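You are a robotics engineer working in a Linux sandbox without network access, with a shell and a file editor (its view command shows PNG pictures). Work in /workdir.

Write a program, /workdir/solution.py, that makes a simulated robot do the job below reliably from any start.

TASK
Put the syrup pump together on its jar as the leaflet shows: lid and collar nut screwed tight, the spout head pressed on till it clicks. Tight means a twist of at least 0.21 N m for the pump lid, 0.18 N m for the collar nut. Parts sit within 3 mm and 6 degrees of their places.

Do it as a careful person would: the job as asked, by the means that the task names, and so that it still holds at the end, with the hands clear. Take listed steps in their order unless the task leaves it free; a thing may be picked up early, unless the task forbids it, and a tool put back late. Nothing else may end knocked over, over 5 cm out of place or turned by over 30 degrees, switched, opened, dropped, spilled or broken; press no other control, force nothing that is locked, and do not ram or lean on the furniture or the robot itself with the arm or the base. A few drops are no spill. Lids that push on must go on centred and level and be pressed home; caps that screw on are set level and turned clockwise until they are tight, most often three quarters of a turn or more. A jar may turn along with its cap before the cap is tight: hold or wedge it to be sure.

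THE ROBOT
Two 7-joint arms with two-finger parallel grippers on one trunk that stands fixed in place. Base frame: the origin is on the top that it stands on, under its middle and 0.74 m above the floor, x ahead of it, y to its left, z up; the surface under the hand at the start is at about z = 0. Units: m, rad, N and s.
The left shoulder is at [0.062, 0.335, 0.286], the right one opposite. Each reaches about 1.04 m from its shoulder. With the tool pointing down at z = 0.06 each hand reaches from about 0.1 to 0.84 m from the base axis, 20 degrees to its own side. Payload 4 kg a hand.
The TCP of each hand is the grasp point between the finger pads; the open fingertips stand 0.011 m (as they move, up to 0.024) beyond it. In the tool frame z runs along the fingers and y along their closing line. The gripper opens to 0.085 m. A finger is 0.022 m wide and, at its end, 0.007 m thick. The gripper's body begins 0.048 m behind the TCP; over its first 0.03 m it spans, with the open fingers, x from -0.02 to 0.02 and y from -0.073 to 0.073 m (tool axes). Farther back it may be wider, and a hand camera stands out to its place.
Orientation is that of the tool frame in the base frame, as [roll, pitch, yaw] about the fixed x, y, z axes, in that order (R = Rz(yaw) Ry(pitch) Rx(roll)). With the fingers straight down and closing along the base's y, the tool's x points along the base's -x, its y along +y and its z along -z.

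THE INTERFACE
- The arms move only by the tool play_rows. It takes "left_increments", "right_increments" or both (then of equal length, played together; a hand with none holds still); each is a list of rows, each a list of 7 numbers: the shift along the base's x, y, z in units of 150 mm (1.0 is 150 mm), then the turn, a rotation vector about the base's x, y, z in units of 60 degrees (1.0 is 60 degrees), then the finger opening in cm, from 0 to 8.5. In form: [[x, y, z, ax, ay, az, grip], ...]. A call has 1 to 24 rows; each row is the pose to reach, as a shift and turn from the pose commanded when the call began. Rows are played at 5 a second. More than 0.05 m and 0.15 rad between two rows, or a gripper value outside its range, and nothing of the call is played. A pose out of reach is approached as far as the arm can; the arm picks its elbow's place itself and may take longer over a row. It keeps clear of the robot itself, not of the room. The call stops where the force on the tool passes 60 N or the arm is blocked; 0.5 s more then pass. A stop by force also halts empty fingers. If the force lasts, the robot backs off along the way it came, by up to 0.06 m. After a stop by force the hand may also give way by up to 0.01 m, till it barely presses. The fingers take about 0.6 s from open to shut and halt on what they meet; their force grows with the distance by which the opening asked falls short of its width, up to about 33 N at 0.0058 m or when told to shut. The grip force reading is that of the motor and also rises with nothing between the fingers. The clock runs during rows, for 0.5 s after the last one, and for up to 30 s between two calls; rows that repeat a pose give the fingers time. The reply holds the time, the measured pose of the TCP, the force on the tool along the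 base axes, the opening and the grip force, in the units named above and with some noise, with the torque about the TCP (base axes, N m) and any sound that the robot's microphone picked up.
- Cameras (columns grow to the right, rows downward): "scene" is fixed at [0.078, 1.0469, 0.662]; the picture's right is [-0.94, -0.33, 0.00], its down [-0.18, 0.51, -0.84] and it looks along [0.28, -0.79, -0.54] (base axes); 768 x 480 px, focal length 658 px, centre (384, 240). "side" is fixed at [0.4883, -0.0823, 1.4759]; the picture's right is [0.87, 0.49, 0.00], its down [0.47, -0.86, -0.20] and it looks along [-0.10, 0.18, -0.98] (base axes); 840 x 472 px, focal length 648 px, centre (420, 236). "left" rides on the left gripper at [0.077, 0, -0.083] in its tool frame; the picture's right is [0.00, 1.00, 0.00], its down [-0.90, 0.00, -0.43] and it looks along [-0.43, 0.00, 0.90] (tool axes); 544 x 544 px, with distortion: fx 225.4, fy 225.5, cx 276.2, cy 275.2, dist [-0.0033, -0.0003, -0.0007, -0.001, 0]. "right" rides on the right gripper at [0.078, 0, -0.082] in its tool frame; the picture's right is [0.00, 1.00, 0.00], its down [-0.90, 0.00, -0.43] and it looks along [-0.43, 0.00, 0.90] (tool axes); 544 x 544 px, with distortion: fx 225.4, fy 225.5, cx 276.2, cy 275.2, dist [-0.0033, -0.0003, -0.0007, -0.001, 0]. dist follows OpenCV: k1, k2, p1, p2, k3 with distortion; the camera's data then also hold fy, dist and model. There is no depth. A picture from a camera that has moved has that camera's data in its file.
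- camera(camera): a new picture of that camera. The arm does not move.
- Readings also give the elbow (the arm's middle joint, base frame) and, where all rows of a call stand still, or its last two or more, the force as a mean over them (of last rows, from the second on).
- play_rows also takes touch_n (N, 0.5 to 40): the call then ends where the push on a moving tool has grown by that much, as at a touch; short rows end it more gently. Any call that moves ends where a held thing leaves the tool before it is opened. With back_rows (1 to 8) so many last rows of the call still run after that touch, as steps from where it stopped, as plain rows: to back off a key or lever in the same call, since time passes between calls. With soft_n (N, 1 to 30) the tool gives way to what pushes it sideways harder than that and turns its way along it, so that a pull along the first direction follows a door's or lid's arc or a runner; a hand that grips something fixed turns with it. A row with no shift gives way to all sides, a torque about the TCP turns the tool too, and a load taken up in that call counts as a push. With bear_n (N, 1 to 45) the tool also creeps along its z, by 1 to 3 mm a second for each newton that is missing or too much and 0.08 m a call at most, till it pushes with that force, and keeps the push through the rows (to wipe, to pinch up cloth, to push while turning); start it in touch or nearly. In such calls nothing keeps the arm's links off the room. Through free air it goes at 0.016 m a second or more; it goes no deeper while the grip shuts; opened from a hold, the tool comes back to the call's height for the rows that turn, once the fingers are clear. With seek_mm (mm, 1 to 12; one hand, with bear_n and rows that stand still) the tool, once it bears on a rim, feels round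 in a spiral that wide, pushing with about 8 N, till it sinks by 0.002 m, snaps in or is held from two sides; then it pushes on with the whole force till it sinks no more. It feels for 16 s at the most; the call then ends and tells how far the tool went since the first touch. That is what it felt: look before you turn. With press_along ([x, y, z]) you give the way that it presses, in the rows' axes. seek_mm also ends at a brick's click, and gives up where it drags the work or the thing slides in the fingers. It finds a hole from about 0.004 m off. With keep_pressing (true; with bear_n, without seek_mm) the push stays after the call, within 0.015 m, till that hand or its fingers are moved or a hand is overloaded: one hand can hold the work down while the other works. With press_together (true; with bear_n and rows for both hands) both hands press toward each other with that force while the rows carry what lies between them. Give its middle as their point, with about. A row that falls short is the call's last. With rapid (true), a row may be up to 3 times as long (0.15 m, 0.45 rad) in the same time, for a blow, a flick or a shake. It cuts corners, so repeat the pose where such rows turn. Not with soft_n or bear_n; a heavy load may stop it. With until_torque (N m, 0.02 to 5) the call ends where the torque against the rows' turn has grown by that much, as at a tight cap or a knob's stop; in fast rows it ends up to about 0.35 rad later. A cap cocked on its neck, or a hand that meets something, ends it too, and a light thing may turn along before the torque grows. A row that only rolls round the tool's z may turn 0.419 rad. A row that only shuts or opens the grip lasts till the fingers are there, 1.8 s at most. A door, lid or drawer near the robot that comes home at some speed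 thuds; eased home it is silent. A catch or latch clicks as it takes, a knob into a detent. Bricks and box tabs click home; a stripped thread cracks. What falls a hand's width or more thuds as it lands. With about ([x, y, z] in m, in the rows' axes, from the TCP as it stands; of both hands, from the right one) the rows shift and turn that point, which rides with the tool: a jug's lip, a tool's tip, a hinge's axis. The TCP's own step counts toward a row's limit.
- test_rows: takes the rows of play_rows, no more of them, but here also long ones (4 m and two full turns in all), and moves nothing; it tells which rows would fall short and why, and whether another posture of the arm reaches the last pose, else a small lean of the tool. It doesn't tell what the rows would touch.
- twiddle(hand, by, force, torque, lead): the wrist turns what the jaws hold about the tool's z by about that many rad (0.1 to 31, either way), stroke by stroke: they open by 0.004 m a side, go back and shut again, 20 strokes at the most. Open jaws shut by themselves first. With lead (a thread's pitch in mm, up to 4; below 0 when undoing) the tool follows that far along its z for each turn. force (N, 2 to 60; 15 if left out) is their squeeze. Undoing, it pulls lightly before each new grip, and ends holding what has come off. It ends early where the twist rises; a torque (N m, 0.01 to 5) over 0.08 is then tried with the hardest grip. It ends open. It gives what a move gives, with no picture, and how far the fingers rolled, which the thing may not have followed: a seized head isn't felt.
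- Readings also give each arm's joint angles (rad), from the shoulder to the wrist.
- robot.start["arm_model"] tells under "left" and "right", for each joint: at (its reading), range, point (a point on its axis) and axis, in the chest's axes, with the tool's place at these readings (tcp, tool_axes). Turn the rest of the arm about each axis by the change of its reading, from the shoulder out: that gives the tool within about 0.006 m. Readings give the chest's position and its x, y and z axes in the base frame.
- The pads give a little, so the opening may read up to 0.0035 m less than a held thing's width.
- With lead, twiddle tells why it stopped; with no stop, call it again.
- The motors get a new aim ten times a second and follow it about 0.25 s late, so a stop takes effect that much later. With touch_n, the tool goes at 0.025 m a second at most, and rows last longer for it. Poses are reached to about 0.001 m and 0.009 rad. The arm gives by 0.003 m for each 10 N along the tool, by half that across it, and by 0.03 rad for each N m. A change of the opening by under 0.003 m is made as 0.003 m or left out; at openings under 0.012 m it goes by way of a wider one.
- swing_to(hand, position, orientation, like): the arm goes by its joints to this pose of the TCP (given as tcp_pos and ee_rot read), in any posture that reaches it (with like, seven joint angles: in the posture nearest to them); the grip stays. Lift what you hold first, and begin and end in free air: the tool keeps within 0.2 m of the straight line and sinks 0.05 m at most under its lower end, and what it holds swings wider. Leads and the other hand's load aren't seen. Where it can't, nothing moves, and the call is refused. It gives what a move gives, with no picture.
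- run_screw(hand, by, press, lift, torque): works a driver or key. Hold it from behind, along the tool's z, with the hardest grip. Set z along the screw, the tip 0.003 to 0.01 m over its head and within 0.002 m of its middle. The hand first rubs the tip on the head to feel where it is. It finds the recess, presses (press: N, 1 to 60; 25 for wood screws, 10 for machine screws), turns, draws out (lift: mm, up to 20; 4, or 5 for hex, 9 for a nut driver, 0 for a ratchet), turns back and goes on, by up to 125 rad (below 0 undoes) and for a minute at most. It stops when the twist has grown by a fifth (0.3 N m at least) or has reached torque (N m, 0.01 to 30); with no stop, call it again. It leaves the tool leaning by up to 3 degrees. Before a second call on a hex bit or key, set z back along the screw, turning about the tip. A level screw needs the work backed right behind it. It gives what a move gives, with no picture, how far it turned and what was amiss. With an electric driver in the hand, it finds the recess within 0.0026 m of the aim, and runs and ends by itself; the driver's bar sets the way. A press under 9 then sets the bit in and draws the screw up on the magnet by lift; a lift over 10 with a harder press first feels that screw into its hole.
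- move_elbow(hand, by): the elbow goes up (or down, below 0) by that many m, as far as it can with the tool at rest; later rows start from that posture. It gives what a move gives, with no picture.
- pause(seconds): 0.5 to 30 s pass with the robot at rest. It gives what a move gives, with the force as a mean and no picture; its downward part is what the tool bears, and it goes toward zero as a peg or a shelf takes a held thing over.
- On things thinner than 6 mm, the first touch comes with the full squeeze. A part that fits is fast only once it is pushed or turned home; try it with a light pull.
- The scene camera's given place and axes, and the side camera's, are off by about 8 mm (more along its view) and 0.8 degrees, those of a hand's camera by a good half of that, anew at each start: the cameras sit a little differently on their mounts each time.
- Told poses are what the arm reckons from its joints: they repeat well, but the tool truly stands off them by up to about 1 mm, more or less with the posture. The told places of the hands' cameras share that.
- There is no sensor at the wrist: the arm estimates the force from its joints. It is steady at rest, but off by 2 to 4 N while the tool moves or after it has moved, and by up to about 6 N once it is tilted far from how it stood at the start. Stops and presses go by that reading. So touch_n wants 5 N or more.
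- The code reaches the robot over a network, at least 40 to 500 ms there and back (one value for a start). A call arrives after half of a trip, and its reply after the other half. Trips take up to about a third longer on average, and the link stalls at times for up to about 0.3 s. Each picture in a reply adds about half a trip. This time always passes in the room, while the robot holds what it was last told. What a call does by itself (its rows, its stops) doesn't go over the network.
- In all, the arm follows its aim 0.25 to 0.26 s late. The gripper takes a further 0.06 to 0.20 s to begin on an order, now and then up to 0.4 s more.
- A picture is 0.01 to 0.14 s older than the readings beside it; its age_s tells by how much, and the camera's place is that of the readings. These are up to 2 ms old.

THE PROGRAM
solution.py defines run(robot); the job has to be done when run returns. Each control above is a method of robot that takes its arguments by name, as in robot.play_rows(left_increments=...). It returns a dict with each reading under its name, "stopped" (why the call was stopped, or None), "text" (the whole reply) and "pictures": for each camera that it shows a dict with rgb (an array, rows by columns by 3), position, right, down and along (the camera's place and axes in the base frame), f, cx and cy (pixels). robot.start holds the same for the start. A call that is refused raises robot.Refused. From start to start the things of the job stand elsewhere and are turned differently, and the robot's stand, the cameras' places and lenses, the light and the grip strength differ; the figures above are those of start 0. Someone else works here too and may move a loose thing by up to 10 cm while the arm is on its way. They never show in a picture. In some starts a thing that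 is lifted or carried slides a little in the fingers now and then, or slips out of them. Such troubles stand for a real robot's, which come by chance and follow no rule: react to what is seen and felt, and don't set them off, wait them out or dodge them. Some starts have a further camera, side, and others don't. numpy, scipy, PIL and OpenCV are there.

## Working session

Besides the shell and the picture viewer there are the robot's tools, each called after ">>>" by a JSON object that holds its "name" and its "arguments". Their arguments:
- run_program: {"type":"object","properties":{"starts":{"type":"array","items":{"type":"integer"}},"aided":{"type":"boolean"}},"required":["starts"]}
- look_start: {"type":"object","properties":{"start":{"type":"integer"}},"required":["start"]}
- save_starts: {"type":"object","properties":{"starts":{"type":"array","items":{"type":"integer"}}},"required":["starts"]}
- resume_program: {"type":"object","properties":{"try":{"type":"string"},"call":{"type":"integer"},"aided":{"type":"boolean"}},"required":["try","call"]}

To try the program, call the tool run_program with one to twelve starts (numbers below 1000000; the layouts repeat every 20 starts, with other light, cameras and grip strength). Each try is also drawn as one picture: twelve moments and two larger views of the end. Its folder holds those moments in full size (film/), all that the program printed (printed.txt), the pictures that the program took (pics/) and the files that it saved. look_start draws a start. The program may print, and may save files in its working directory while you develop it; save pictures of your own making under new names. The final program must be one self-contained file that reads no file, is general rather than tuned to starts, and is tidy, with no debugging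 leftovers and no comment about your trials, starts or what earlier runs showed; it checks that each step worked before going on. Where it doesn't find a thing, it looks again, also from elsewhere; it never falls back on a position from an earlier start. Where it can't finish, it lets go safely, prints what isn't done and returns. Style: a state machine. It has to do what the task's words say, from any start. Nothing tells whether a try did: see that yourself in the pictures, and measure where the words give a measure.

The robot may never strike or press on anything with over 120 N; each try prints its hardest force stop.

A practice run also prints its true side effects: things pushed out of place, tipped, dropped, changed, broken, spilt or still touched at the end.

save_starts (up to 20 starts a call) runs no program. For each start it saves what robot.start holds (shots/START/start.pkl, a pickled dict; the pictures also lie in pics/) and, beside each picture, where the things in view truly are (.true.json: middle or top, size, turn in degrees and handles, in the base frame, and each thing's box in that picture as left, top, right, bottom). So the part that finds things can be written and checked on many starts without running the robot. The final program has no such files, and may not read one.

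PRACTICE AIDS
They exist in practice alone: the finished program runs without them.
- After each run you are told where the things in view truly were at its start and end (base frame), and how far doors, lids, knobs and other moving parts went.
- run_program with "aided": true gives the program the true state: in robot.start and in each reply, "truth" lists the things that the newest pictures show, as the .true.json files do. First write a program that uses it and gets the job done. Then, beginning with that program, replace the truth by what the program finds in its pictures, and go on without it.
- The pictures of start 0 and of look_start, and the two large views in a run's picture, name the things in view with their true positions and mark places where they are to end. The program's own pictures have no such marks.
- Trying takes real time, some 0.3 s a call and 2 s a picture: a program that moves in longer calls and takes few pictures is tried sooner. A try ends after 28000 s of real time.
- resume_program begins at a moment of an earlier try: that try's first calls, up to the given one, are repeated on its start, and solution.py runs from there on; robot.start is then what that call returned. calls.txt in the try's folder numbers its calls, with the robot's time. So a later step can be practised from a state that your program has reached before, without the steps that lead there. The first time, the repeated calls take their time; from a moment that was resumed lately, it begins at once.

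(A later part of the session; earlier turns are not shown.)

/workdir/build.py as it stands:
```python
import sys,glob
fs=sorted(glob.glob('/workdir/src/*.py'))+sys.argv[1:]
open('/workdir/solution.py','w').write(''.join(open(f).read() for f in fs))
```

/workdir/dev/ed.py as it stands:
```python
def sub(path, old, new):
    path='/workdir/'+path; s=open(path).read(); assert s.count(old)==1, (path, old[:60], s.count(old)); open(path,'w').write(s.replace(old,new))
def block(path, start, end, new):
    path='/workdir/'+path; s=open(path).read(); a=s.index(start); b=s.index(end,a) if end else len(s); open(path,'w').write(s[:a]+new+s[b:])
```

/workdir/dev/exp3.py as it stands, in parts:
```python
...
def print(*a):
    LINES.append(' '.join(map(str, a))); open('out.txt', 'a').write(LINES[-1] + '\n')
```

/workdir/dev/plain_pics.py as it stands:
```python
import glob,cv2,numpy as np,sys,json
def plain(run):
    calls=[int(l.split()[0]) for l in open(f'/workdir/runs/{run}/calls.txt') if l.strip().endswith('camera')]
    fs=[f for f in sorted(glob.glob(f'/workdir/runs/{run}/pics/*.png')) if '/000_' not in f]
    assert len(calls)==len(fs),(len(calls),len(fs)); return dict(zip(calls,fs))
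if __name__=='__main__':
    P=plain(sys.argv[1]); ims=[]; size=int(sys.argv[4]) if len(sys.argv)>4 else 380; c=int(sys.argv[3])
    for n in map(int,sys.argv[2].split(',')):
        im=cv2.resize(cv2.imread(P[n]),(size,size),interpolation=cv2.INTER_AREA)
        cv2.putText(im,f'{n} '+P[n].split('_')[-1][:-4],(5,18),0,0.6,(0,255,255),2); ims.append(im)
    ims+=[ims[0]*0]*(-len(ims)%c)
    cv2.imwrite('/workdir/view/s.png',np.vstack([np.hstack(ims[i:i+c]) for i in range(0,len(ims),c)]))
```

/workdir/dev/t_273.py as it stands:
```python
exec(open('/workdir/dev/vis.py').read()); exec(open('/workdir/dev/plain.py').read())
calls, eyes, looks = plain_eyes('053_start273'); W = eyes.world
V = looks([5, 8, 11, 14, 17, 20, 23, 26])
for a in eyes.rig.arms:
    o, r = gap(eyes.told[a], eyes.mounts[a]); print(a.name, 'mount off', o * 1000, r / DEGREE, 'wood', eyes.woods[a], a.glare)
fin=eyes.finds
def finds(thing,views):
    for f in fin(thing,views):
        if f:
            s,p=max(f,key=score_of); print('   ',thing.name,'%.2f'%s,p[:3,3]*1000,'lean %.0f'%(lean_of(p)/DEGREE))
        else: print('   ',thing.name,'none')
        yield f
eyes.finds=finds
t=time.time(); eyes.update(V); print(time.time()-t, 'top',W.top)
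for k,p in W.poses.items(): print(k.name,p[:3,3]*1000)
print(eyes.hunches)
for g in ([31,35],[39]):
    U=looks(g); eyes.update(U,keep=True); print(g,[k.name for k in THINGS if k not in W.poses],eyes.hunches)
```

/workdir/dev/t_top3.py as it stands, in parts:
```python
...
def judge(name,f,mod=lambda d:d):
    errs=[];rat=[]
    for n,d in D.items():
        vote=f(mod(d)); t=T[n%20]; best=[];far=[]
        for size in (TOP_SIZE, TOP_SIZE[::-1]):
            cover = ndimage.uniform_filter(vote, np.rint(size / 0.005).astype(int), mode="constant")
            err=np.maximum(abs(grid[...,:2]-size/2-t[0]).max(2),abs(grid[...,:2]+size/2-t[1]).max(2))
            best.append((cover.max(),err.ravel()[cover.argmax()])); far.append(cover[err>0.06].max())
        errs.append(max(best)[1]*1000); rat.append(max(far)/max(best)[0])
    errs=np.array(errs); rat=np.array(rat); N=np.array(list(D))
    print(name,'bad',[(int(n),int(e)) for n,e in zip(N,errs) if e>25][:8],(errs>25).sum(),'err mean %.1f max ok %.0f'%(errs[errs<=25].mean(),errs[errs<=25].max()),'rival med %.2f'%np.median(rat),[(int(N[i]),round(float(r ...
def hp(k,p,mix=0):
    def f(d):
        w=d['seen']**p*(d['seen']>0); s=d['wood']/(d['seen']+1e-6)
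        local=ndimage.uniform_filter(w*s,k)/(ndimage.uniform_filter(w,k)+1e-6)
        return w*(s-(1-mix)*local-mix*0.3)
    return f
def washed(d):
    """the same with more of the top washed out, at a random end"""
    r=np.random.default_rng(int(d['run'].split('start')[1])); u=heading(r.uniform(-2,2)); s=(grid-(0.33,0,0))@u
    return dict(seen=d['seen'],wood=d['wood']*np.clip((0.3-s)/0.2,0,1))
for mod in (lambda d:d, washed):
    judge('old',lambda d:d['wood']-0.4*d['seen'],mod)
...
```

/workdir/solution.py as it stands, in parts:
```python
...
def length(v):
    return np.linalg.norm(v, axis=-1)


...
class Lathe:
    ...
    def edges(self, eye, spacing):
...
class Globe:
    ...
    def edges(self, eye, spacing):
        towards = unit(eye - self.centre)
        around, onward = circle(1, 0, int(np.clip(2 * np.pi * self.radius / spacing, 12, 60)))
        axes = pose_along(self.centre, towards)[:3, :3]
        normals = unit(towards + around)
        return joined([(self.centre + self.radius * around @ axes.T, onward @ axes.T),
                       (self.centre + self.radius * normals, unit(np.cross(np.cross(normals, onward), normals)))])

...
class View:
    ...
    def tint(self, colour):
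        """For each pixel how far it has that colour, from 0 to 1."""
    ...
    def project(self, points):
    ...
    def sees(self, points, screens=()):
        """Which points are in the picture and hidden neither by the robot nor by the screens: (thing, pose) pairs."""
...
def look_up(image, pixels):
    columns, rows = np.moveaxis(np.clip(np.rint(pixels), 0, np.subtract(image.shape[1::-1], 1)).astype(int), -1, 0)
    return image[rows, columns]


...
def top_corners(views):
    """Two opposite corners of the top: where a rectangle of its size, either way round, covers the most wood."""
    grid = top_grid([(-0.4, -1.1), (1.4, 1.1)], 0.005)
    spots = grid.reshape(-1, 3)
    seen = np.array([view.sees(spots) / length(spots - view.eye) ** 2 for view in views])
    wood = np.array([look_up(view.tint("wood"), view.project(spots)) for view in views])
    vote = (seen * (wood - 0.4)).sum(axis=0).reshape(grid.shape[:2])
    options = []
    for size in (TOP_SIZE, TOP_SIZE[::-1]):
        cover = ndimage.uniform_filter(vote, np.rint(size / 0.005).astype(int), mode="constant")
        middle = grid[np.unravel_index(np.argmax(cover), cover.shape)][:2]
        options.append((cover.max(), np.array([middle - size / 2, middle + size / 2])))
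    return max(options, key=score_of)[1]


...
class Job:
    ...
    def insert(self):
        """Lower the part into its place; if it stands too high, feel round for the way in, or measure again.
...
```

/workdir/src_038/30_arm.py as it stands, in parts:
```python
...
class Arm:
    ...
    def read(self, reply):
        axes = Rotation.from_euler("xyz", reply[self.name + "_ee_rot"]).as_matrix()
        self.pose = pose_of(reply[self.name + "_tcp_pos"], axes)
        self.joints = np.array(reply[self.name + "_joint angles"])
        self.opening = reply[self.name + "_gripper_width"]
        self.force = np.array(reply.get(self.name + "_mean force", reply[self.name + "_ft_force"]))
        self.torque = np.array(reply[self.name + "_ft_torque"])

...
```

```bash
cd /workdir && export OMP_NUM_THREADS=1 && python3 - <<'E'
s=open('/workdir/dev/t_top3.py').read()
s=s.replace("errs[errs<=25].max()","errs[errs<=25].max(initial=0)").replace("(0.3-s)/0.2","(0.5-s)/0.2")
s=s[:s.index('for mod in')]+'''mod=washed if sys.argv[1]=='w' else (lambda d:d)
if mod is washed: judge('old',lambda d:d['wood']-0.4*d['seen'],mod)
for k,p,mix in ((7,0,0),(11,0,0),(21,0,0),(31,0,0),(11,0.2,0),(21,0.2,0),(21,0,0.03),(21,0.2,0.03)): judge(f'{k} {p} {mix}',hp(k,p,mix),mod)
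'''
open('/workdir/dev/t_top3.py','w').write(s)
E
python3 dev/t_top3.py n > /tmp/a.txt 2>&1 & python3 dev/t_top3.py w > /tmp/b.txt 2>&1; wait; cat /tmp/a.txt; echo; cat /tmp/b.txt
```

```text
7 0 0 bad [] 0 err mean 5.6 max ok 20 rival med 0.67 [(305, 0.97), (247, 0.95), (351, 0.94), (204, 0.93)]
11 0 0 bad [] 0 err mean 5.2 max ok 15 rival med 0.63 [(305, 0.87), (275, 0.85), (322, 0.84), (244, 0.82)]
21 0 0 bad [] 0 err mean 5.0 max ok 13 rival med 0.59 [(322, 0.86), (333, 0.81), (161, 0.8), (273, 0.79)]
31 0 0 bad [] 0 err mean 5.0 max ok 13 rival med 0.59 [(322, 0.88), (333, 0.81), (244, 0.8), (273, 0.8)]
11 0.2 0 bad [] 0 err mean 5.1 max ok 15 rival med 0.66 [(300, 0.87), (305, 0.87), (244, 0.86), (247, 0.85)]
21 0.2 0 bad [] 0 err mean 4.9 max ok 13 rival med 0.61 [(322, 0.86), (161, 0.83), (333, 0.82), (182, 0.8)]
21 0 0.03 bad [] 0 err mean 5.0 max ok 13 rival med 0.69 [(322, 0.91), (333, 0.86), (244, 0.85), (182, 0.85)]
21 0.2 0.03 bad [] 0 err mean 4.8 max ok 13 rival med 0.71 [(322, 0.91), (333, 0.88), (161, 0.87), (182, 0.87)]

old bad [(149, 104), (156, 169), (158, 370), (159, 184), (161, 370), (164, 154), (167, 59), (170, 374)] 65 err mean 5.8 max ok 20 rival med 0.99 [(149, 1.0), (161, 1.0), (158, 1.0), (156, 1.0)]
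7 0 0 bad [(244, 474)] 1 err mean 6.4 max ok 20 rival med 0.75 [(244, 1.0), (324, 0.99), (214, 0.99), (351, 0.98)]
11 0 0 bad [(244, 179), (324, 109)] 2 err mean 6.1 max ok 20 rival med 0.73 [(244, 1.0), (324, 1.0), (214, 0.99), (305, 0.92)]
21 0 0 bad [(244, 144), (324, 109)] 2 err mean 5.9 max ok 25 rival med 0.71 [(244, 1.0), (324, 1.0), (214, 0.98), (164, 0.88)]
31 0 0 bad [(214, 34), (244, 169)] 2 err mean 5.8 max ok 15 rival med 0.72 [(244, 1.0), (324, 1.0), (214, 0.99), (164, 0.91)]
11 0.2 0 bad [(214, 29), (244, 474), (324, 109)] 3 err mean 5.9 max ok 18 rival med 0.73 [(244, 1.0), (324, 1.0), (214, 0.99), (305, 0.91)]
21 0.2 0 bad [(214, 39), (244, 169), (324, 109)] 3 err mean 5.7 max ok 18 rival med 0.71 [(244, 1.0), (324, 1.0), (214, 0.99), (164, 0.91)]
21 0 0.03 bad [(244, 139)] 1 err mean 5.8 max ok 20 rival med 0.77 [(244, 1.0), (324, 0.99), (214, 0.98), (161, 0.92)]
21 0.2 0.03 bad [(214, 34), (244, 144)] 2 err mean 5.7 max ok 15 rival med 0.80 [(244, 1.0), (324, 0.99), (214, 0.99), (167, 0.94)]
```

```bash
cd /workdir && export OMP_NUM_THREADS=1 && f=$(grep -l "def top_corners" src/*.py) && python3 - "$f" <<'E'
import sys; sys.path.insert(0,'dev')
from ed import sub
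f=sys.argv[1]
sub(f,'''    """Two opposite corners of the top: where a rectangle of its size, either way round, covers the most wood."""
''','''    """Two opposite corners of the top: where a rectangle of its size, either way round, runs along the wood's edges.

    Each spot counts by how much more it looks like wood than its surroundings, so glare on the top hardly counts.
    """
''')
sub(f,'''    seen = np.array([view.sees(spots) / length(spots - view.eye) ** 2 for view in views])
    wood = np.array([look_up(view.tint("wood"), view.project(spots)) for view in views])
    vote = (seen * (wood - 0.4)).sum(axis=0).reshape(grid.shape[:2])
''','''    weights = np.array([view.sees(spots) / length(spots - view.eye) ** 2 for view in views])
    tints = np.array([look_up(view.tint("wood"), view.project(spots)) for view in views])
    wood = ((weights * tints).sum(axis=0) / (weights.sum(axis=0) + 1e-6)).reshape(grid.shape[:2])
    seen = weights.any(axis=0).reshape(grid.shape[:2]).astype(float)
    vote = seen * (wood - ndimage.uniform_filter(wood, 21) / (ndimage.uniform_filter(seen, 21) + 1e-6))
''')
E
python3 build.py; awk 'length>120' solution.py | wc -l; python3 dev/t_273.py 2>&1 | grep -v "leaflet none" & 
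python3 - <<'E'
import re
print(open('/workdir/dev/t_bore_plain.py').read())
E
wait; python3 dev/t_bore_plain.py 053_start269,0.384,0.086 053_start270,0.352,0.223 053_start276,0.373,0.015 053_start278,0.373,0.254 053_start279,0.291,0.055
```

```text
0
exec(open('/workdir/dev/vis.py').read())
import json
from plain_pics import plain
rows = []
for spec in sys.argv[1:]:
    run, x, y = spec.split(','); jar = np.array([float(x), float(y), 0.0]); ims = []
    for call, f in plain(run).items():
        p = json.load(open(f[:-4] + '.json')); p['rgb'] = cv2.imread(f)[..., ::-1].copy()
        if length((np.array(p['position']) - jar)[:2]) < 0.017 and p['position'][2] < 0.33:
            v = View(p, camera_pose(p)); v.rgb = p['rgb']
            ims.append(crop(v, v.project(jar + UP * 0.12), 44, 300, text=f'{run[-3:]} call {call}'))
    rows.append(np.hstack((ims + [np.zeros((300, 300, 3), np.uint8)] * 4)[:4]))
cv2.imwrite('/workdir/view/bore.png', np.vstack(rows)[..., ::-1])

left mount off [-1.37  4.27 -5.99] [-0.38 -0.02  0.14] wood [-0.52  0.04  5.22] 0.0
right mount off [-2.76 -3.8   4.77] [-0.32 -0.11 -0.13] wood [-0.54  0.04  5.14] 0.0
    syrup jar 1.04 [530.72  26.98  -0.02] lean 0
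    leaflet 1.04 [ 759.56 -330.13   -0.92] lean 0
    leaflet 0.42 [792.28 177.32  -1.  ] lean 0
    leaflet 0.77 [ 835.04 -333.46   -0.97] lean 0
    leaflet 1.04 [ 759.59 -330.1    -0.92] lean 0
    leaflet 0.57 [ 706.73 -370.76   -0.98] lean 0
    leaflet 0.69 [ 738.11 -336.64   -1.  ] lean 0
    leaflet 0.34 [841.02 217.34  -1.  ] lean 0
    leaflet 0.69 [787.97 299.91  -1.01] lean 0
    leaflet 0.38 [759.93 167.27  -1.  ] lean 0
    leaflet 0.27 [844.46  33.12  -1.  ] lean 0
    leaflet 0.62 [ 932.29 -347.76   -0.98] lean 0
    pump lid 0.17 [531.28  26.88 109.18] lean 1
    pump lid 0.97 [744.51 -61.57  -0.01] lean 0
    drain rack 1.02 [ 201.37 -148.68   -0.  ] lean 0
    collar nut 1.19 [ 475.05 -104.3    -0.02] lean 0
    pump barrel 1.05 [ 418.15 -237.97   10.97] lean 87
    spout head 0.96 [677.84 173.21  -0.  ] lean 0
    guide bush 1.07 [ 442.26 -186.06   -0.04] lean 0
    portion ring 0.95 [370.56  22.43   0.04] lean 0
    pump plunger 0.90 [ 176.58 -152.81    7.99] lean 0
    pump spring 1.01 [316.96  76.91  -0.33] lean 0
    valve ball 0.93 [239.98 -49.37  -0.  ] lean 0
25.48100185394287 top [[-0.14 -0.48]
 [ 1.11  0.4 ]]
syrup jar [530.72  26.98  -0.02]
leaflet [ 759.59 -330.1    -0.92]
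pump lid [744.51 -61.57  -0.01]
drain rack [ 201.37 -148.68   -0.  ]
collar nut [ 475.05 -104.3    -0.02]
pump barrel [ 418.15 -237.97   10.97]
spout head [677.84 173.21  -0.  ]
guide bush [ 442.26 -186.06   -0.04]
portion ring [370.56  22.43   0.04]
pump plunger [ 176.58 -152.81    7.99]
pump spring [316.96  76.91  -0.33]
valve ball [239.98 -49.37  -0.  ]
[]
[31, 35] [] []
[39] [] []
```

View /workdir/view/bore.png

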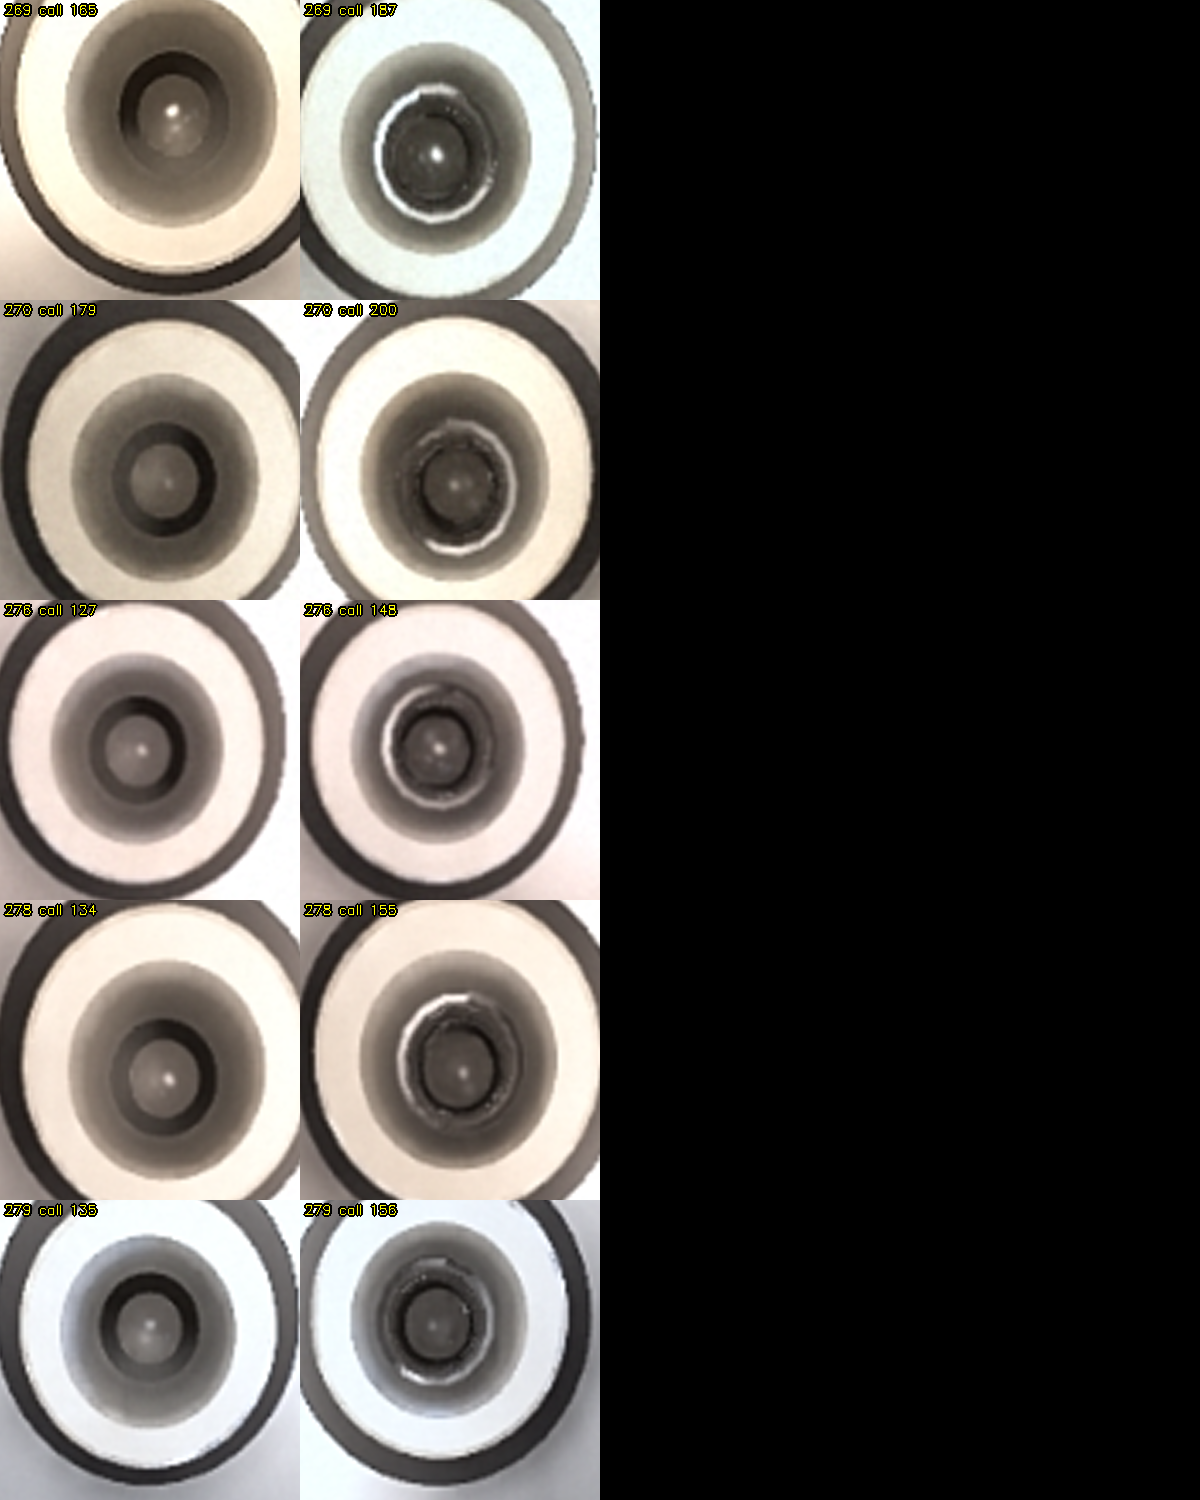

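```bash
cd /workdir && rm -rf src_039 && cp -r src src_039 && cat src_039/*.py | md5sum && md5sum solution.py
```

```text
b74daacb7662376e22c2b1de764064dc  -
b74daacb7662376e22c2b1de764064dc  solution.py
```

>>> {"name": "run_program", "arguments": {"starts": [273,280,281,282,283,284,285,286,287,288,289,290]}}

```text
start 273: the program ran to its end; ended at 656 s after 348 calls; force stops 0; side effects: none; picture: runs/055_start273/film.png
truly, at the start (base frame, m): syrup jar middle [0.531, 0.027, 0.058], turned 167.0 degrees; pump barrel middle [0.376, -0.184, 0.014], turned -140.0 degrees; valve ball middle [0.24, -0.05, 0.007], turned 110.0 degrees; pump spring middle [0.317, 0.079, 0.023], turned -89.0 degrees; pump plunger middle [0.176, -0.153, 0.054], turned -170.0 degrees; guide bush middle [0.442, -0.187, 0.013], turned -39.0 degrees; portion ring middle [0.37, 0.022, 0.008], turned -17.0 degrees; pump lid middle [0.745, -0.063, 0.022], turned 95.0 degrees; collar nut middle [0.474, -0.106, 0.014], turned -17.0 degrees; spout head middle [0.674, 0.14, 0.013], turned -97.0 degrees; drain rack middle [0.201, -0.149, 0.027], turned -170.0 degrees; leaflet middle [0.758, -0.333, 0.133], turned 178.0 degrees
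truly, at the end (base frame, m): syrup jar middle [0.531, 0.027, 0.058], turned 167.0 degrees; pump barrel middle [0.531, 0.027, 0.088], turned -124.0 degrees; pump spring middle [0.53, 0.027, 0.109], turned -40.0 degrees; pump plunger middle [0.531, 0.027, 0.177], turned 91.0 degrees; guide bush middle [0.531, 0.027, 0.162], turned 21.0 degrees; portion ring middle [0.53, 0.027, 0.182], turned 29.0 degrees; pump lid middle [0.531, 0.027, 0.127], turned -86.0 degrees; collar nut middle [0.531, 0.027, 0.15], turned 21.0 degrees; spout head middle [0.499, 0.034, 0.223], turned 169.0 degrees
the pump is put together

start 280: the program ran to its end; ended at 634 s after 338 calls; force stops 0; side effects: none; picture: runs/055_start280/film.png
truly, at the start (base frame, m): syrup jar middle [0.421, 0.135, 0.058], turned -1.0 degrees; pump barrel middle [0.252, -0.164, 0.022], turned 13.0 degrees; valve ball middle [0.213, 0.24, 0.007], turned -9.0 degrees; pump spring middle [0.541, -0.06, 0.023], turned -37.0 degrees; pump plunger middle [0.301, -0.089, 0.054], turned -106.0 degrees; guide bush middle [0.357, 0.237, 0.013], turned 88.0 degrees; portion ring middle [0.303, 0.306, 0.008], turned -176.0 degrees; pump lid middle [0.446, 0.49, 0.022], turned -153.0 degrees; collar nut middle [0.231, 0.319, 0.014], turned -176.0 degrees; spout head middle [0.175, 0.153, 0.013], turned -60.0 degrees; drain rack middle [0.308, -0.065, 0.027], turned -106.0 degrees; leaflet middle [0.645, 0.49, 0.133], turned -91.0 degrees
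truly, at the end (base frame, m): syrup jar middle [0.421, 0.135, 0.058], turned -1.0 degrees; pump barrel middle [0.421, 0.135, 0.088], turned -142.0 degrees; pump spring middle [0.421, 0.135, 0.109], turned -60.0 degrees; pump plunger middle [0.421, 0.135, 0.177], turned -46.0 degrees; guide bush middle [0.421, 0.135, 0.162], turned 102.0 degrees; portion ring middle [0.421, 0.135, 0.182], turned -146.0 degrees; pump lid middle [0.421, 0.135, 0.127], turned 16.0 degrees; collar nut middle [0.421, 0.135, 0.15], turned -140.0 degrees; spout head middle [0.453, 0.135, 0.224], turned -1.0 degrees
the pump is put together

start 281: the program ran to its end; ended at 823 s after 383 calls; force stops 0; side effects: none; picture: runs/055_start281/film.png
truly, at the start (base frame, m): syrup jar middle [0.413, 0.131, 0.058], turned -116.0 degrees; pump barrel middle [0.251, -0.233, 0.016], turned 153.0 degrees; valve ball middle [0.172, 0.053, 0.007], turned 145.0 degrees; pump spring middle [0.269, 0.054, 0.023], turned -42.0 degrees; pump plunger middle [0.255, -0.145, 0.054], turned 155.0 degrees; guide bush middle [0.116, -0.2, 0.013], turned -56.0 degrees; portion ring middle [0.296, 0.003, 0.008], turned -2.0 degrees; pump lid middle [0.619, 0.045, 0.022], turned -53.0 degrees; collar nut middle [0.681, -0.132, 0.014], turned 79.0 degrees; spout head middle [0.799, 0.02, 0.013], turned 101.0 degrees; leaflet middle [0.665, -0.336, 0.133], turned 172.0 degrees; drain rack middle [0.277, -0.156, 0.027], turned 155.0 degrees
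truly, at the end (base frame, m): syrup jar middle [0.413, 0.131, 0.058], turned -116.0 degrees; pump barrel middle [0.413, 0.13, 0.088], turned -177.0 degrees; valve ball middle [0.413, 0.13, 0.091], turned -154.0 degrees; pump spring middle [0.412, 0.13, 0.109], turned -47.0 degrees; pump plunger middle [0.413, 0.13, 0.177], turned 85.0 degrees; guide bush middle [0.413, 0.13, 0.162], turned -179.0 degrees; portion ring middle [0.413, 0.13, 0.182], turned -44.0 degrees; pump lid middle [0.413, 0.131, 0.127], turned 142.0 degrees; collar nut middle [0.413, 0.131, 0.15], turned 130.0 degrees; spout head middle [0.399, 0.101, 0.224], turned -116.0 degrees
approach: the portion ring is not where it was
the pump is put together

start 282: the program ran to its end; ended at 603 s after 328 calls; force stops 0; side effects: none; picture: runs/055_start282/film.png
truly, at the start (base frame, m): syrup jar middle [0.484, 0.009, 0.058], turned -173.0 degrees; pump barrel middle [0.374, -0.157, 0.014], turned 127.0 degrees; valve ball middle [0.589, -0.192, 0.007], turned -43.0 degrees; pump spring middle [0.42, -0.2, 0.023], turned 19.0 degrees; pump plunger middle [0.216, -0.148, 0.054], turned -172.0 degrees; guide bush middle [0.081, 0.048, 0.013], turned 157.0 degrees; portion ring middle [0.308, -0.01, 0.008], turned 70.0 degrees; pump lid middle [0.725, -0.113, 0.022], turned -83.0 degrees; collar nut middle [0.593, 0.133, 0.014], turned -168.0 degrees; spout head middle [0.756, 0.004, 0.013], turned 1.0 degrees; drain rack middle [0.241, -0.144, 0.027], turned -172.0 degrees; leaflet middle [0.761, -0.334, 0.133], turned -176.0 degrees
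truly, at the end (base frame, m): syrup jar middle [0.487, 0.008, 0.058], turned -173.0 degrees; pump barrel middle [0.488, 0.009, 0.088], turned 56.0 degrees; valve ball middle [0.488, 0.009, 0.091], turned 95.0 degrees; pump spring middle [0.488, 0.008, 0.109], turned 0.0 degrees; pump plunger middle [0.487, 0.009, 0.177], turned -102.0 degrees; guide bush middle [0.488, 0.008, 0.162], turned -173.0 degrees; portion ring middle [0.487, 0.008, 0.182], turned 101.0 degrees; pump lid middle [0.487, 0.008, 0.127], turned 94.0 degrees; collar nut middle [0.487, 0.008, 0.15], turned 156.0 degrees; spout head middle [0.455, 0.005, 0.223], turned -173.0 degrees
the pump is put together

start 283: the program ran to its end; ended at 664 s after 361 calls; force stops 0; side effects: none; picture: runs/055_start283/film.png
truly, at the start (base frame, m): syrup jar middle [0.49, -0.107, 0.058], turned 8.0 degrees; pump barrel middle [0.174, -0.17, 0.014], turned -80.0 degrees; valve ball middle [0.056, -0.125, 0.007], turned -21.0 degrees; pump spring middle [0.48, 0.006, 0.023], turned -69.0 degrees; pump plunger middle [0.171, -0.016, 0.054], turned 160.0 degrees; guide bush middle [0.472, 0.126, 0.013], turned 81.0 degrees; portion ring middle [0.33, 0.127, 0.008], turned 128.0 degrees; pump lid middle [0.7, -0.103, 0.022], turned 31.0 degrees; collar nut middle [0.589, 0.195, 0.014], turned 30.0 degrees; spout head middle [0.83, -0.029, 0.013], turned -75.0 degrees; drain rack middle [0.195, -0.024, 0.027], turned 160.0 degrees
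truly, at the end (base frame, m): syrup jar middle [0.49, -0.106, 0.058], turned 8.0 degrees; pump barrel middle [0.49, -0.106, 0.088], turned -16.0 degrees; valve ball middle [0.49, -0.106, 0.091], turned -120.0 degrees; pump spring middle [0.491, -0.106, 0.109], turned -99.0 degrees; pump plunger middle [0.49, -0.105, 0.177], turned 87.0 degrees; guide bush middle [0.49, -0.105, 0.162], turned 96.0 degrees; portion ring middle [0.49, -0.106, 0.182], turned 159.0 degrees; pump lid middle [0.49, -0.106, 0.127], turned -118.0 degrees; collar nut middle [0.49, -0.106, 0.15], turned -32.0 degrees; spout head middle [0.522, -0.101, 0.224], turned 8.0 degrees
the pump is put together

start 284: the program ran to its end; ended at 626 s after 344 calls; force stops 0; side effects: none; picture: runs/055_start284/film.png
truly, at the start (base frame, m): syrup jar middle [0.174, -0.012, 0.058], turned 79.0 degrees; pump barrel middle [0.293, -0.306, 0.014], turned -89.0 degrees; valve ball middle [0.215, -0.289, 0.007], turned 9.0 degrees; pump spring middle [0.252, -0.205, 0.023], turned -66.0 degrees; pump plunger middle [0.349, -0.206, 0.054], turned -93.0 degrees; guide bush middle [0.523, -0.121, 0.013], turned 121.0 degrees; portion ring middle [0.17, -0.171, 0.008], turned -82.0 degrees; pump lid middle [0.162, 0.194, 0.022], turned 85.0 degrees; collar nut middle [0.236, 0.385, 0.014], turned -131.0 degrees; spout head middle [0.413, 0.063, 0.013], turned -138.0 degrees; drain rack middle [0.351, -0.181, 0.027], turned -93.0 degrees; leaflet middle [0.461, 0.402, 0.133], turned -79.0 degrees
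truly, at the end (base frame, m): syrup jar middle [0.173, -0.012, 0.058], turned 79.0 degrees; pump barrel middle [0.173, -0.012, 0.088], turned -100.0 degrees; valve ball middle [0.173, -0.012, 0.091], turned 72.0 degrees; pump spring middle [0.173, -0.011, 0.109], turned -70.0 degrees; pump plunger middle [0.174, -0.013, 0.177], turned -87.0 degrees; guide bush middle [0.174, -0.013, 0.162], turned 119.0 degrees; portion ring middle [0.173, -0.012, 0.182], turned -114.0 degrees; pump lid middle [0.173, -0.012, 0.127], turned -65.0 degrees; collar nut middle [0.173, -0.012, 0.15], turned -124.0 degrees; spout head middle [0.179, 0.019, 0.224], turned 79.0 degrees
the pump is put together

start 285: the program ran to its end; ended at 721 s after 325 calls; force stops 0; side effects: none; picture: runs/055_start285/film.png
truly, at the start (base frame, m): syrup jar middle [0.195, 0.096, 0.058], turned -156.0 degrees; pump barrel middle [0.511, -0.142, 0.014], turned 105.0 degrees; valve ball middle [0.289, 0.229, 0.007], turned -61.0 degrees; pump spring middle [0.407, 0.169, 0.023], turned -105.0 degrees; pump plunger middle [0.449, -0.009, 0.054], turned -93.0 degrees; guide bush middle [0.277, -0.033, 0.013], turned -28.0 degrees; portion ring middle [0.28, -0.107, 0.008], turned -22.0 degrees; pump lid middle [0.302, 0.368, 0.022], turned 88.0 degrees; collar nut middle [0.219, 0.25, 0.014], turned -27.0 degrees; spout head middle [0.131, 0.532, 0.013], turned 34.0 degrees; leaflet middle [0.565, 0.4, 0.133], turned -92.0 degrees; drain rack middle [0.45, 0.016, 0.027], turned -93.0 degrees
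truly, at the end (base frame, m): syrup jar middle [0.196, 0.097, 0.058], turned -156.0 degrees; pump barrel middle [0.196, 0.098, 0.088], turned 144.0 degrees; pump spring middle [0.196, 0.098, 0.109], turned -111.0 degrees; pump plunger middle [0.196, 0.098, 0.177], turned -73.0 degrees; guide bush middle [0.196, 0.098, 0.162], turned -1.0 degrees; portion ring middle [0.196, 0.098, 0.182], turned 13.0 degrees; pump lid middle [0.196, 0.097, 0.127], turned -131.0 degrees; collar nut middle [0.196, 0.097, 0.15], turned -29.0 degrees; spout head middle [0.166, 0.085, 0.223], turned -157.0 degrees
the pump is put together

start 286: the program ran to its end; ended at 623 s after 326 calls; force stops 0; side effects: none; picture: runs/055_start286/film.png
truly, at the start (base frame, m): syrup jar middle [0.373, 0.082, 0.058], turned -80.0 degrees; pump barrel middle [0.434, -0.132, 0.016], turned -27.0 degrees; valve ball middle [0.431, -0.383, 0.007], turned 87.0 degrees; pump spring middle [0.489, -0.291, 0.023], turned 59.0 degrees; pump plunger middle [0.371, -0.21, 0.054], turned -91.0 degrees; guide bush middle [0.219, -0.306, 0.013], turned -83.0 degrees; portion ring middle [0.442, -0.273, 0.008], turned -125.0 degrees; pump lid middle [0.374, 0.304, 0.022], turned -87.0 degrees; collar nut middle [0.192, 0.177, 0.014], turned 124.0 degrees; spout head middle [0.194, 0.044, 0.013], turned -132.0 degrees; drain rack middle [0.372, -0.185, 0.027], turned -91.0 degrees; leaflet middle [0.629, 0.252, 0.133], turned -94.0 degrees
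truly, at the end (base frame, m): syrup jar middle [0.373, 0.082, 0.058], turned -80.0 degrees; pump barrel middle [0.372, 0.081, 0.088], turned 77.0 degrees; valve ball middle [0.372, 0.081, 0.091], turned 100.0 degrees; pump spring middle [0.372, 0.082, 0.109], turned 135.0 degrees; pump plunger middle [0.372, 0.082, 0.177], turned -75.0 degrees; guide bush middle [0.372, 0.081, 0.162], turned -113.0 degrees; portion ring middle [0.373, 0.081, 0.182], turned -50.0 degrees; pump lid middle [0.373, 0.082, 0.127], turned 93.0 degrees; collar nut middle [0.373, 0.082, 0.15], turned -178.0 degrees; spout head middle [0.377, 0.05, 0.224], turned -81.0 degrees
the pump is put together

start 287: the program ran to its end; ended at 631 s after 316 calls; force stops 0; side effects: none; picture: runs/055_start287/film.png
truly, at the start (base frame, m): syrup jar middle [0.257, 0.205, 0.058], turned -45.0 degrees; pump barrel middle [0.329, -0.202, 0.014], turned 163.0 degrees; valve ball middle [0.228, -0.136, 0.007], turned 91.0 degrees; pump spring middle [0.403, 0.017, 0.023], turned 124.0 degrees; pump plunger middle [0.424, -0.162, 0.054], turned -107.0 degrees; guide bush middle [0.318, -0.147, 0.013], turned -120.0 degrees; portion ring middle [0.174, 0.062, 0.008], turned -142.0 degrees; pump lid middle [0.266, 0.427, 0.022], turned 49.0 degrees; collar nut middle [0.562, 0.111, 0.014], turned 9.0 degrees; spout head middle [0.428, 0.178, 0.013], turned -110.0 degrees; drain rack middle [0.432, -0.138, 0.027], turned -107.0 degrees; leaflet middle [0.638, 0.409, 0.133], turned -90.0 degrees
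truly, at the end (base frame, m): syrup jar middle [0.257, 0.205, 0.058], turned -45.0 degrees; pump barrel middle [0.257, 0.205, 0.088], turned 149.0 degrees; valve ball middle [0.257, 0.205, 0.091], turned 178.0 degrees; pump spring middle [0.257, 0.206, 0.109], turned 176.0 degrees; pump plunger middle [0.257, 0.205, 0.177], turned -35.0 degrees; guide bush middle [0.257, 0.205, 0.162], turned -41.0 degrees; portion ring middle [0.257, 0.205, 0.182], turned -160.0 degrees; pump lid middle [0.257, 0.205, 0.127], turned -160.0 degrees; collar nut middle [0.257, 0.205, 0.15], turned 24.0 degrees; spout head middle [0.279, 0.182, 0.224], turned -45.0 degrees
the pump is put together

start 288: the program ran to its end; ended at 660 s after 342 calls; force stops 0; side effects: none; picture: runs/055_start288/film.png
truly, at the start (base frame, m): syrup jar middle [0.274, 0.041, 0.058], turned -86.0 degrees; pump barrel middle [0.33, -0.34, 0.014], turned -36.0 degrees; valve ball middle [0.188, -0.103, 0.007], turned -76.0 degrees; pump spring middle [0.561, -0.142, 0.023], turned -16.0 degrees; pump plunger middle [0.329, -0.187, 0.054], turned -88.0 degrees; guide bush middle [0.415, -0.23, 0.013], turned -130.0 degrees; portion ring middle [0.269, -0.288, 0.008], turned 75.0 degrees; pump lid middle [0.332, 0.223, 0.022], turned 6.0 degrees; collar nut middle [0.156, 0.282, 0.014], turned -1.0 degrees; spout head middle [0.503, -0.036, 0.013], turned -59.0 degrees; drain rack middle [0.328, -0.162, 0.027], turned -88.0 degrees; leaflet middle [0.637, 0.292, 0.133], turned -89.0 degrees
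truly, at the end (base frame, m): syrup jar middle [0.274, 0.041, 0.058], turned -86.0 degrees; pump barrel middle [0.275, 0.042, 0.088], turned -142.0 degrees; valve ball middle [0.275, 0.042, 0.091], turned -51.0 degrees; pump spring middle [0.276, 0.042, 0.109], turned -59.0 degrees; pump plunger middle [0.275, 0.042, 0.177], turned -89.0 degrees; guide bush middle [0.275, 0.042, 0.162], turned -134.0 degrees; portion ring middle [0.275, 0.042, 0.182], turned 75.0 degrees; pump lid middle [0.274, 0.041, 0.127], turned -163.0 degrees; collar nut middle [0.274, 0.041, 0.15], turned 38.0 degrees; spout head middle [0.276, 0.01, 0.224], turned -88.0 degrees
the pump is put together

start 289: the program ran to its end; ended at 601 s after 326 calls; force stops 0; side effects: none; picture: runs/055_start289/film.png
truly, at the start (base frame, m): syrup jar middle [0.384, 0.086, 0.058], turned -90.0 degrees; pump barrel middle [0.251, 0.051, 0.014], turned 161.0 degrees; valve ball middle [0.437, -0.016, 0.007], turned 36.0 degrees; pump spring middle [0.281, -0.167, 0.023], turned 126.0 degrees; pump plunger middle [0.428, -0.225, 0.054], turned -78.0 degrees; guide bush middle [0.327, -0.065, 0.013], turned 158.0 degrees; portion ring middle [0.273, -0.229, 0.008], turned 0.0 degrees; pump lid middle [0.411, 0.307, 0.022], turned -22.0 degrees; collar nut middle [0.219, -0.077, 0.014], turned -111.0 degrees; spout head middle [0.251, 0.246, 0.013], turned 159.0 degrees; drain rack middle [0.423, -0.2, 0.027], turned -78.0 degrees; leaflet middle [0.648, 0.344, 0.133], turned -85.0 degrees
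truly, at the end (base frame, m): syrup jar middle [0.385, 0.086, 0.058], turned -90.0 degrees; pump barrel middle [0.385, 0.085, 0.088], turned -176.0 degrees; valve ball middle [0.385, 0.085, 0.091], turned -130.0 degrees; pump spring middle [0.385, 0.085, 0.109], turned 72.0 degrees; pump plunger middle [0.385, 0.085, 0.177], turned -20.0 degrees; guide bush middle [0.385, 0.085, 0.162], turned 128.0 degrees; portion ring middle [0.386, 0.085, 0.182], turned -43.0 degrees; pump lid middle [0.385, 0.086, 0.127], turned 162.0 degrees; collar nut middle [0.385, 0.086, 0.15], turned 179.0 degrees; spout head middle [0.385, 0.053, 0.224], turned -90.0 degrees
the pump is put together

start 290: the program ran to its end; ended at 782 s after 372 calls; force stops 0; side effects: none; picture: runs/055_start290/film.png
truly, at the start (base frame, m): syrup jar middle [0.352, 0.222, 0.058], turned 90.0 degrees; pump barrel middle [0.146, -0.002, 0.014], turned -89.0 degrees; valve ball middle [0.343, -0.238, 0.007], turned 65.0 degrees; pump spring middle [0.18, 0.115, 0.023], turned -78.0 degrees; pump plunger middle [0.309, -0.032, 0.054], turned -105.0 degrees; guide bush middle [0.539, 0.086, 0.013], turned 104.0 degrees; portion ring middle [0.27, -0.157, 0.008], turned -136.0 degrees; pump lid middle [0.347, 0.384, 0.022], turned 83.0 degrees; collar nut middle [0.194, 0.225, 0.014], turned 11.0 degrees; spout head middle [0.152, 0.451, 0.013], turned -132.0 degrees; leaflet middle [0.541, 0.367, 0.133], turned -90.0 degrees; drain rack middle [0.315, -0.007, 0.027], turned -105.0 degrees
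truly, at the end (base frame, m): syrup jar middle [0.352, 0.222, 0.058], turned 91.0 degrees; pump barrel middle [0.352, 0.222, 0.088], turned -8.0 degrees; valve ball middle [0.352, 0.222, 0.091], turned 150.0 degrees; pump spring middle [0.352, 0.222, 0.109], turned -77.0 degrees; pump plunger middle [0.352, 0.221, 0.177], turned -107.0 degrees; guide bush middle [0.352, 0.222, 0.162], turned 148.0 degrees; portion ring middle [0.352, 0.221, 0.182], turned -46.0 degrees; pump lid middle [0.352, 0.222, 0.127], turned -95.0 degrees; collar nut middle [0.352, 0.222, 0.15], turned -24.0 degrees; spout head middle [0.351, 0.254, 0.224], turned 91.0 degrees; leaflet middle [0.541, 0.367, 0.133], turned -90.0 degrees
approach: the pump lid is not where it was
the pump is put together
```

```bash
cd /workdir && export OMP_NUM_THREADS=1 && md5sum solution.py && python3 dev/t_bore_plain.py 055_start273,0.531,0.027 055_start280,0.421,0.135 055_start285,0.196,0.097
```

```text
b74daacb7662376e22c2b1de764064dc  solution.py
```

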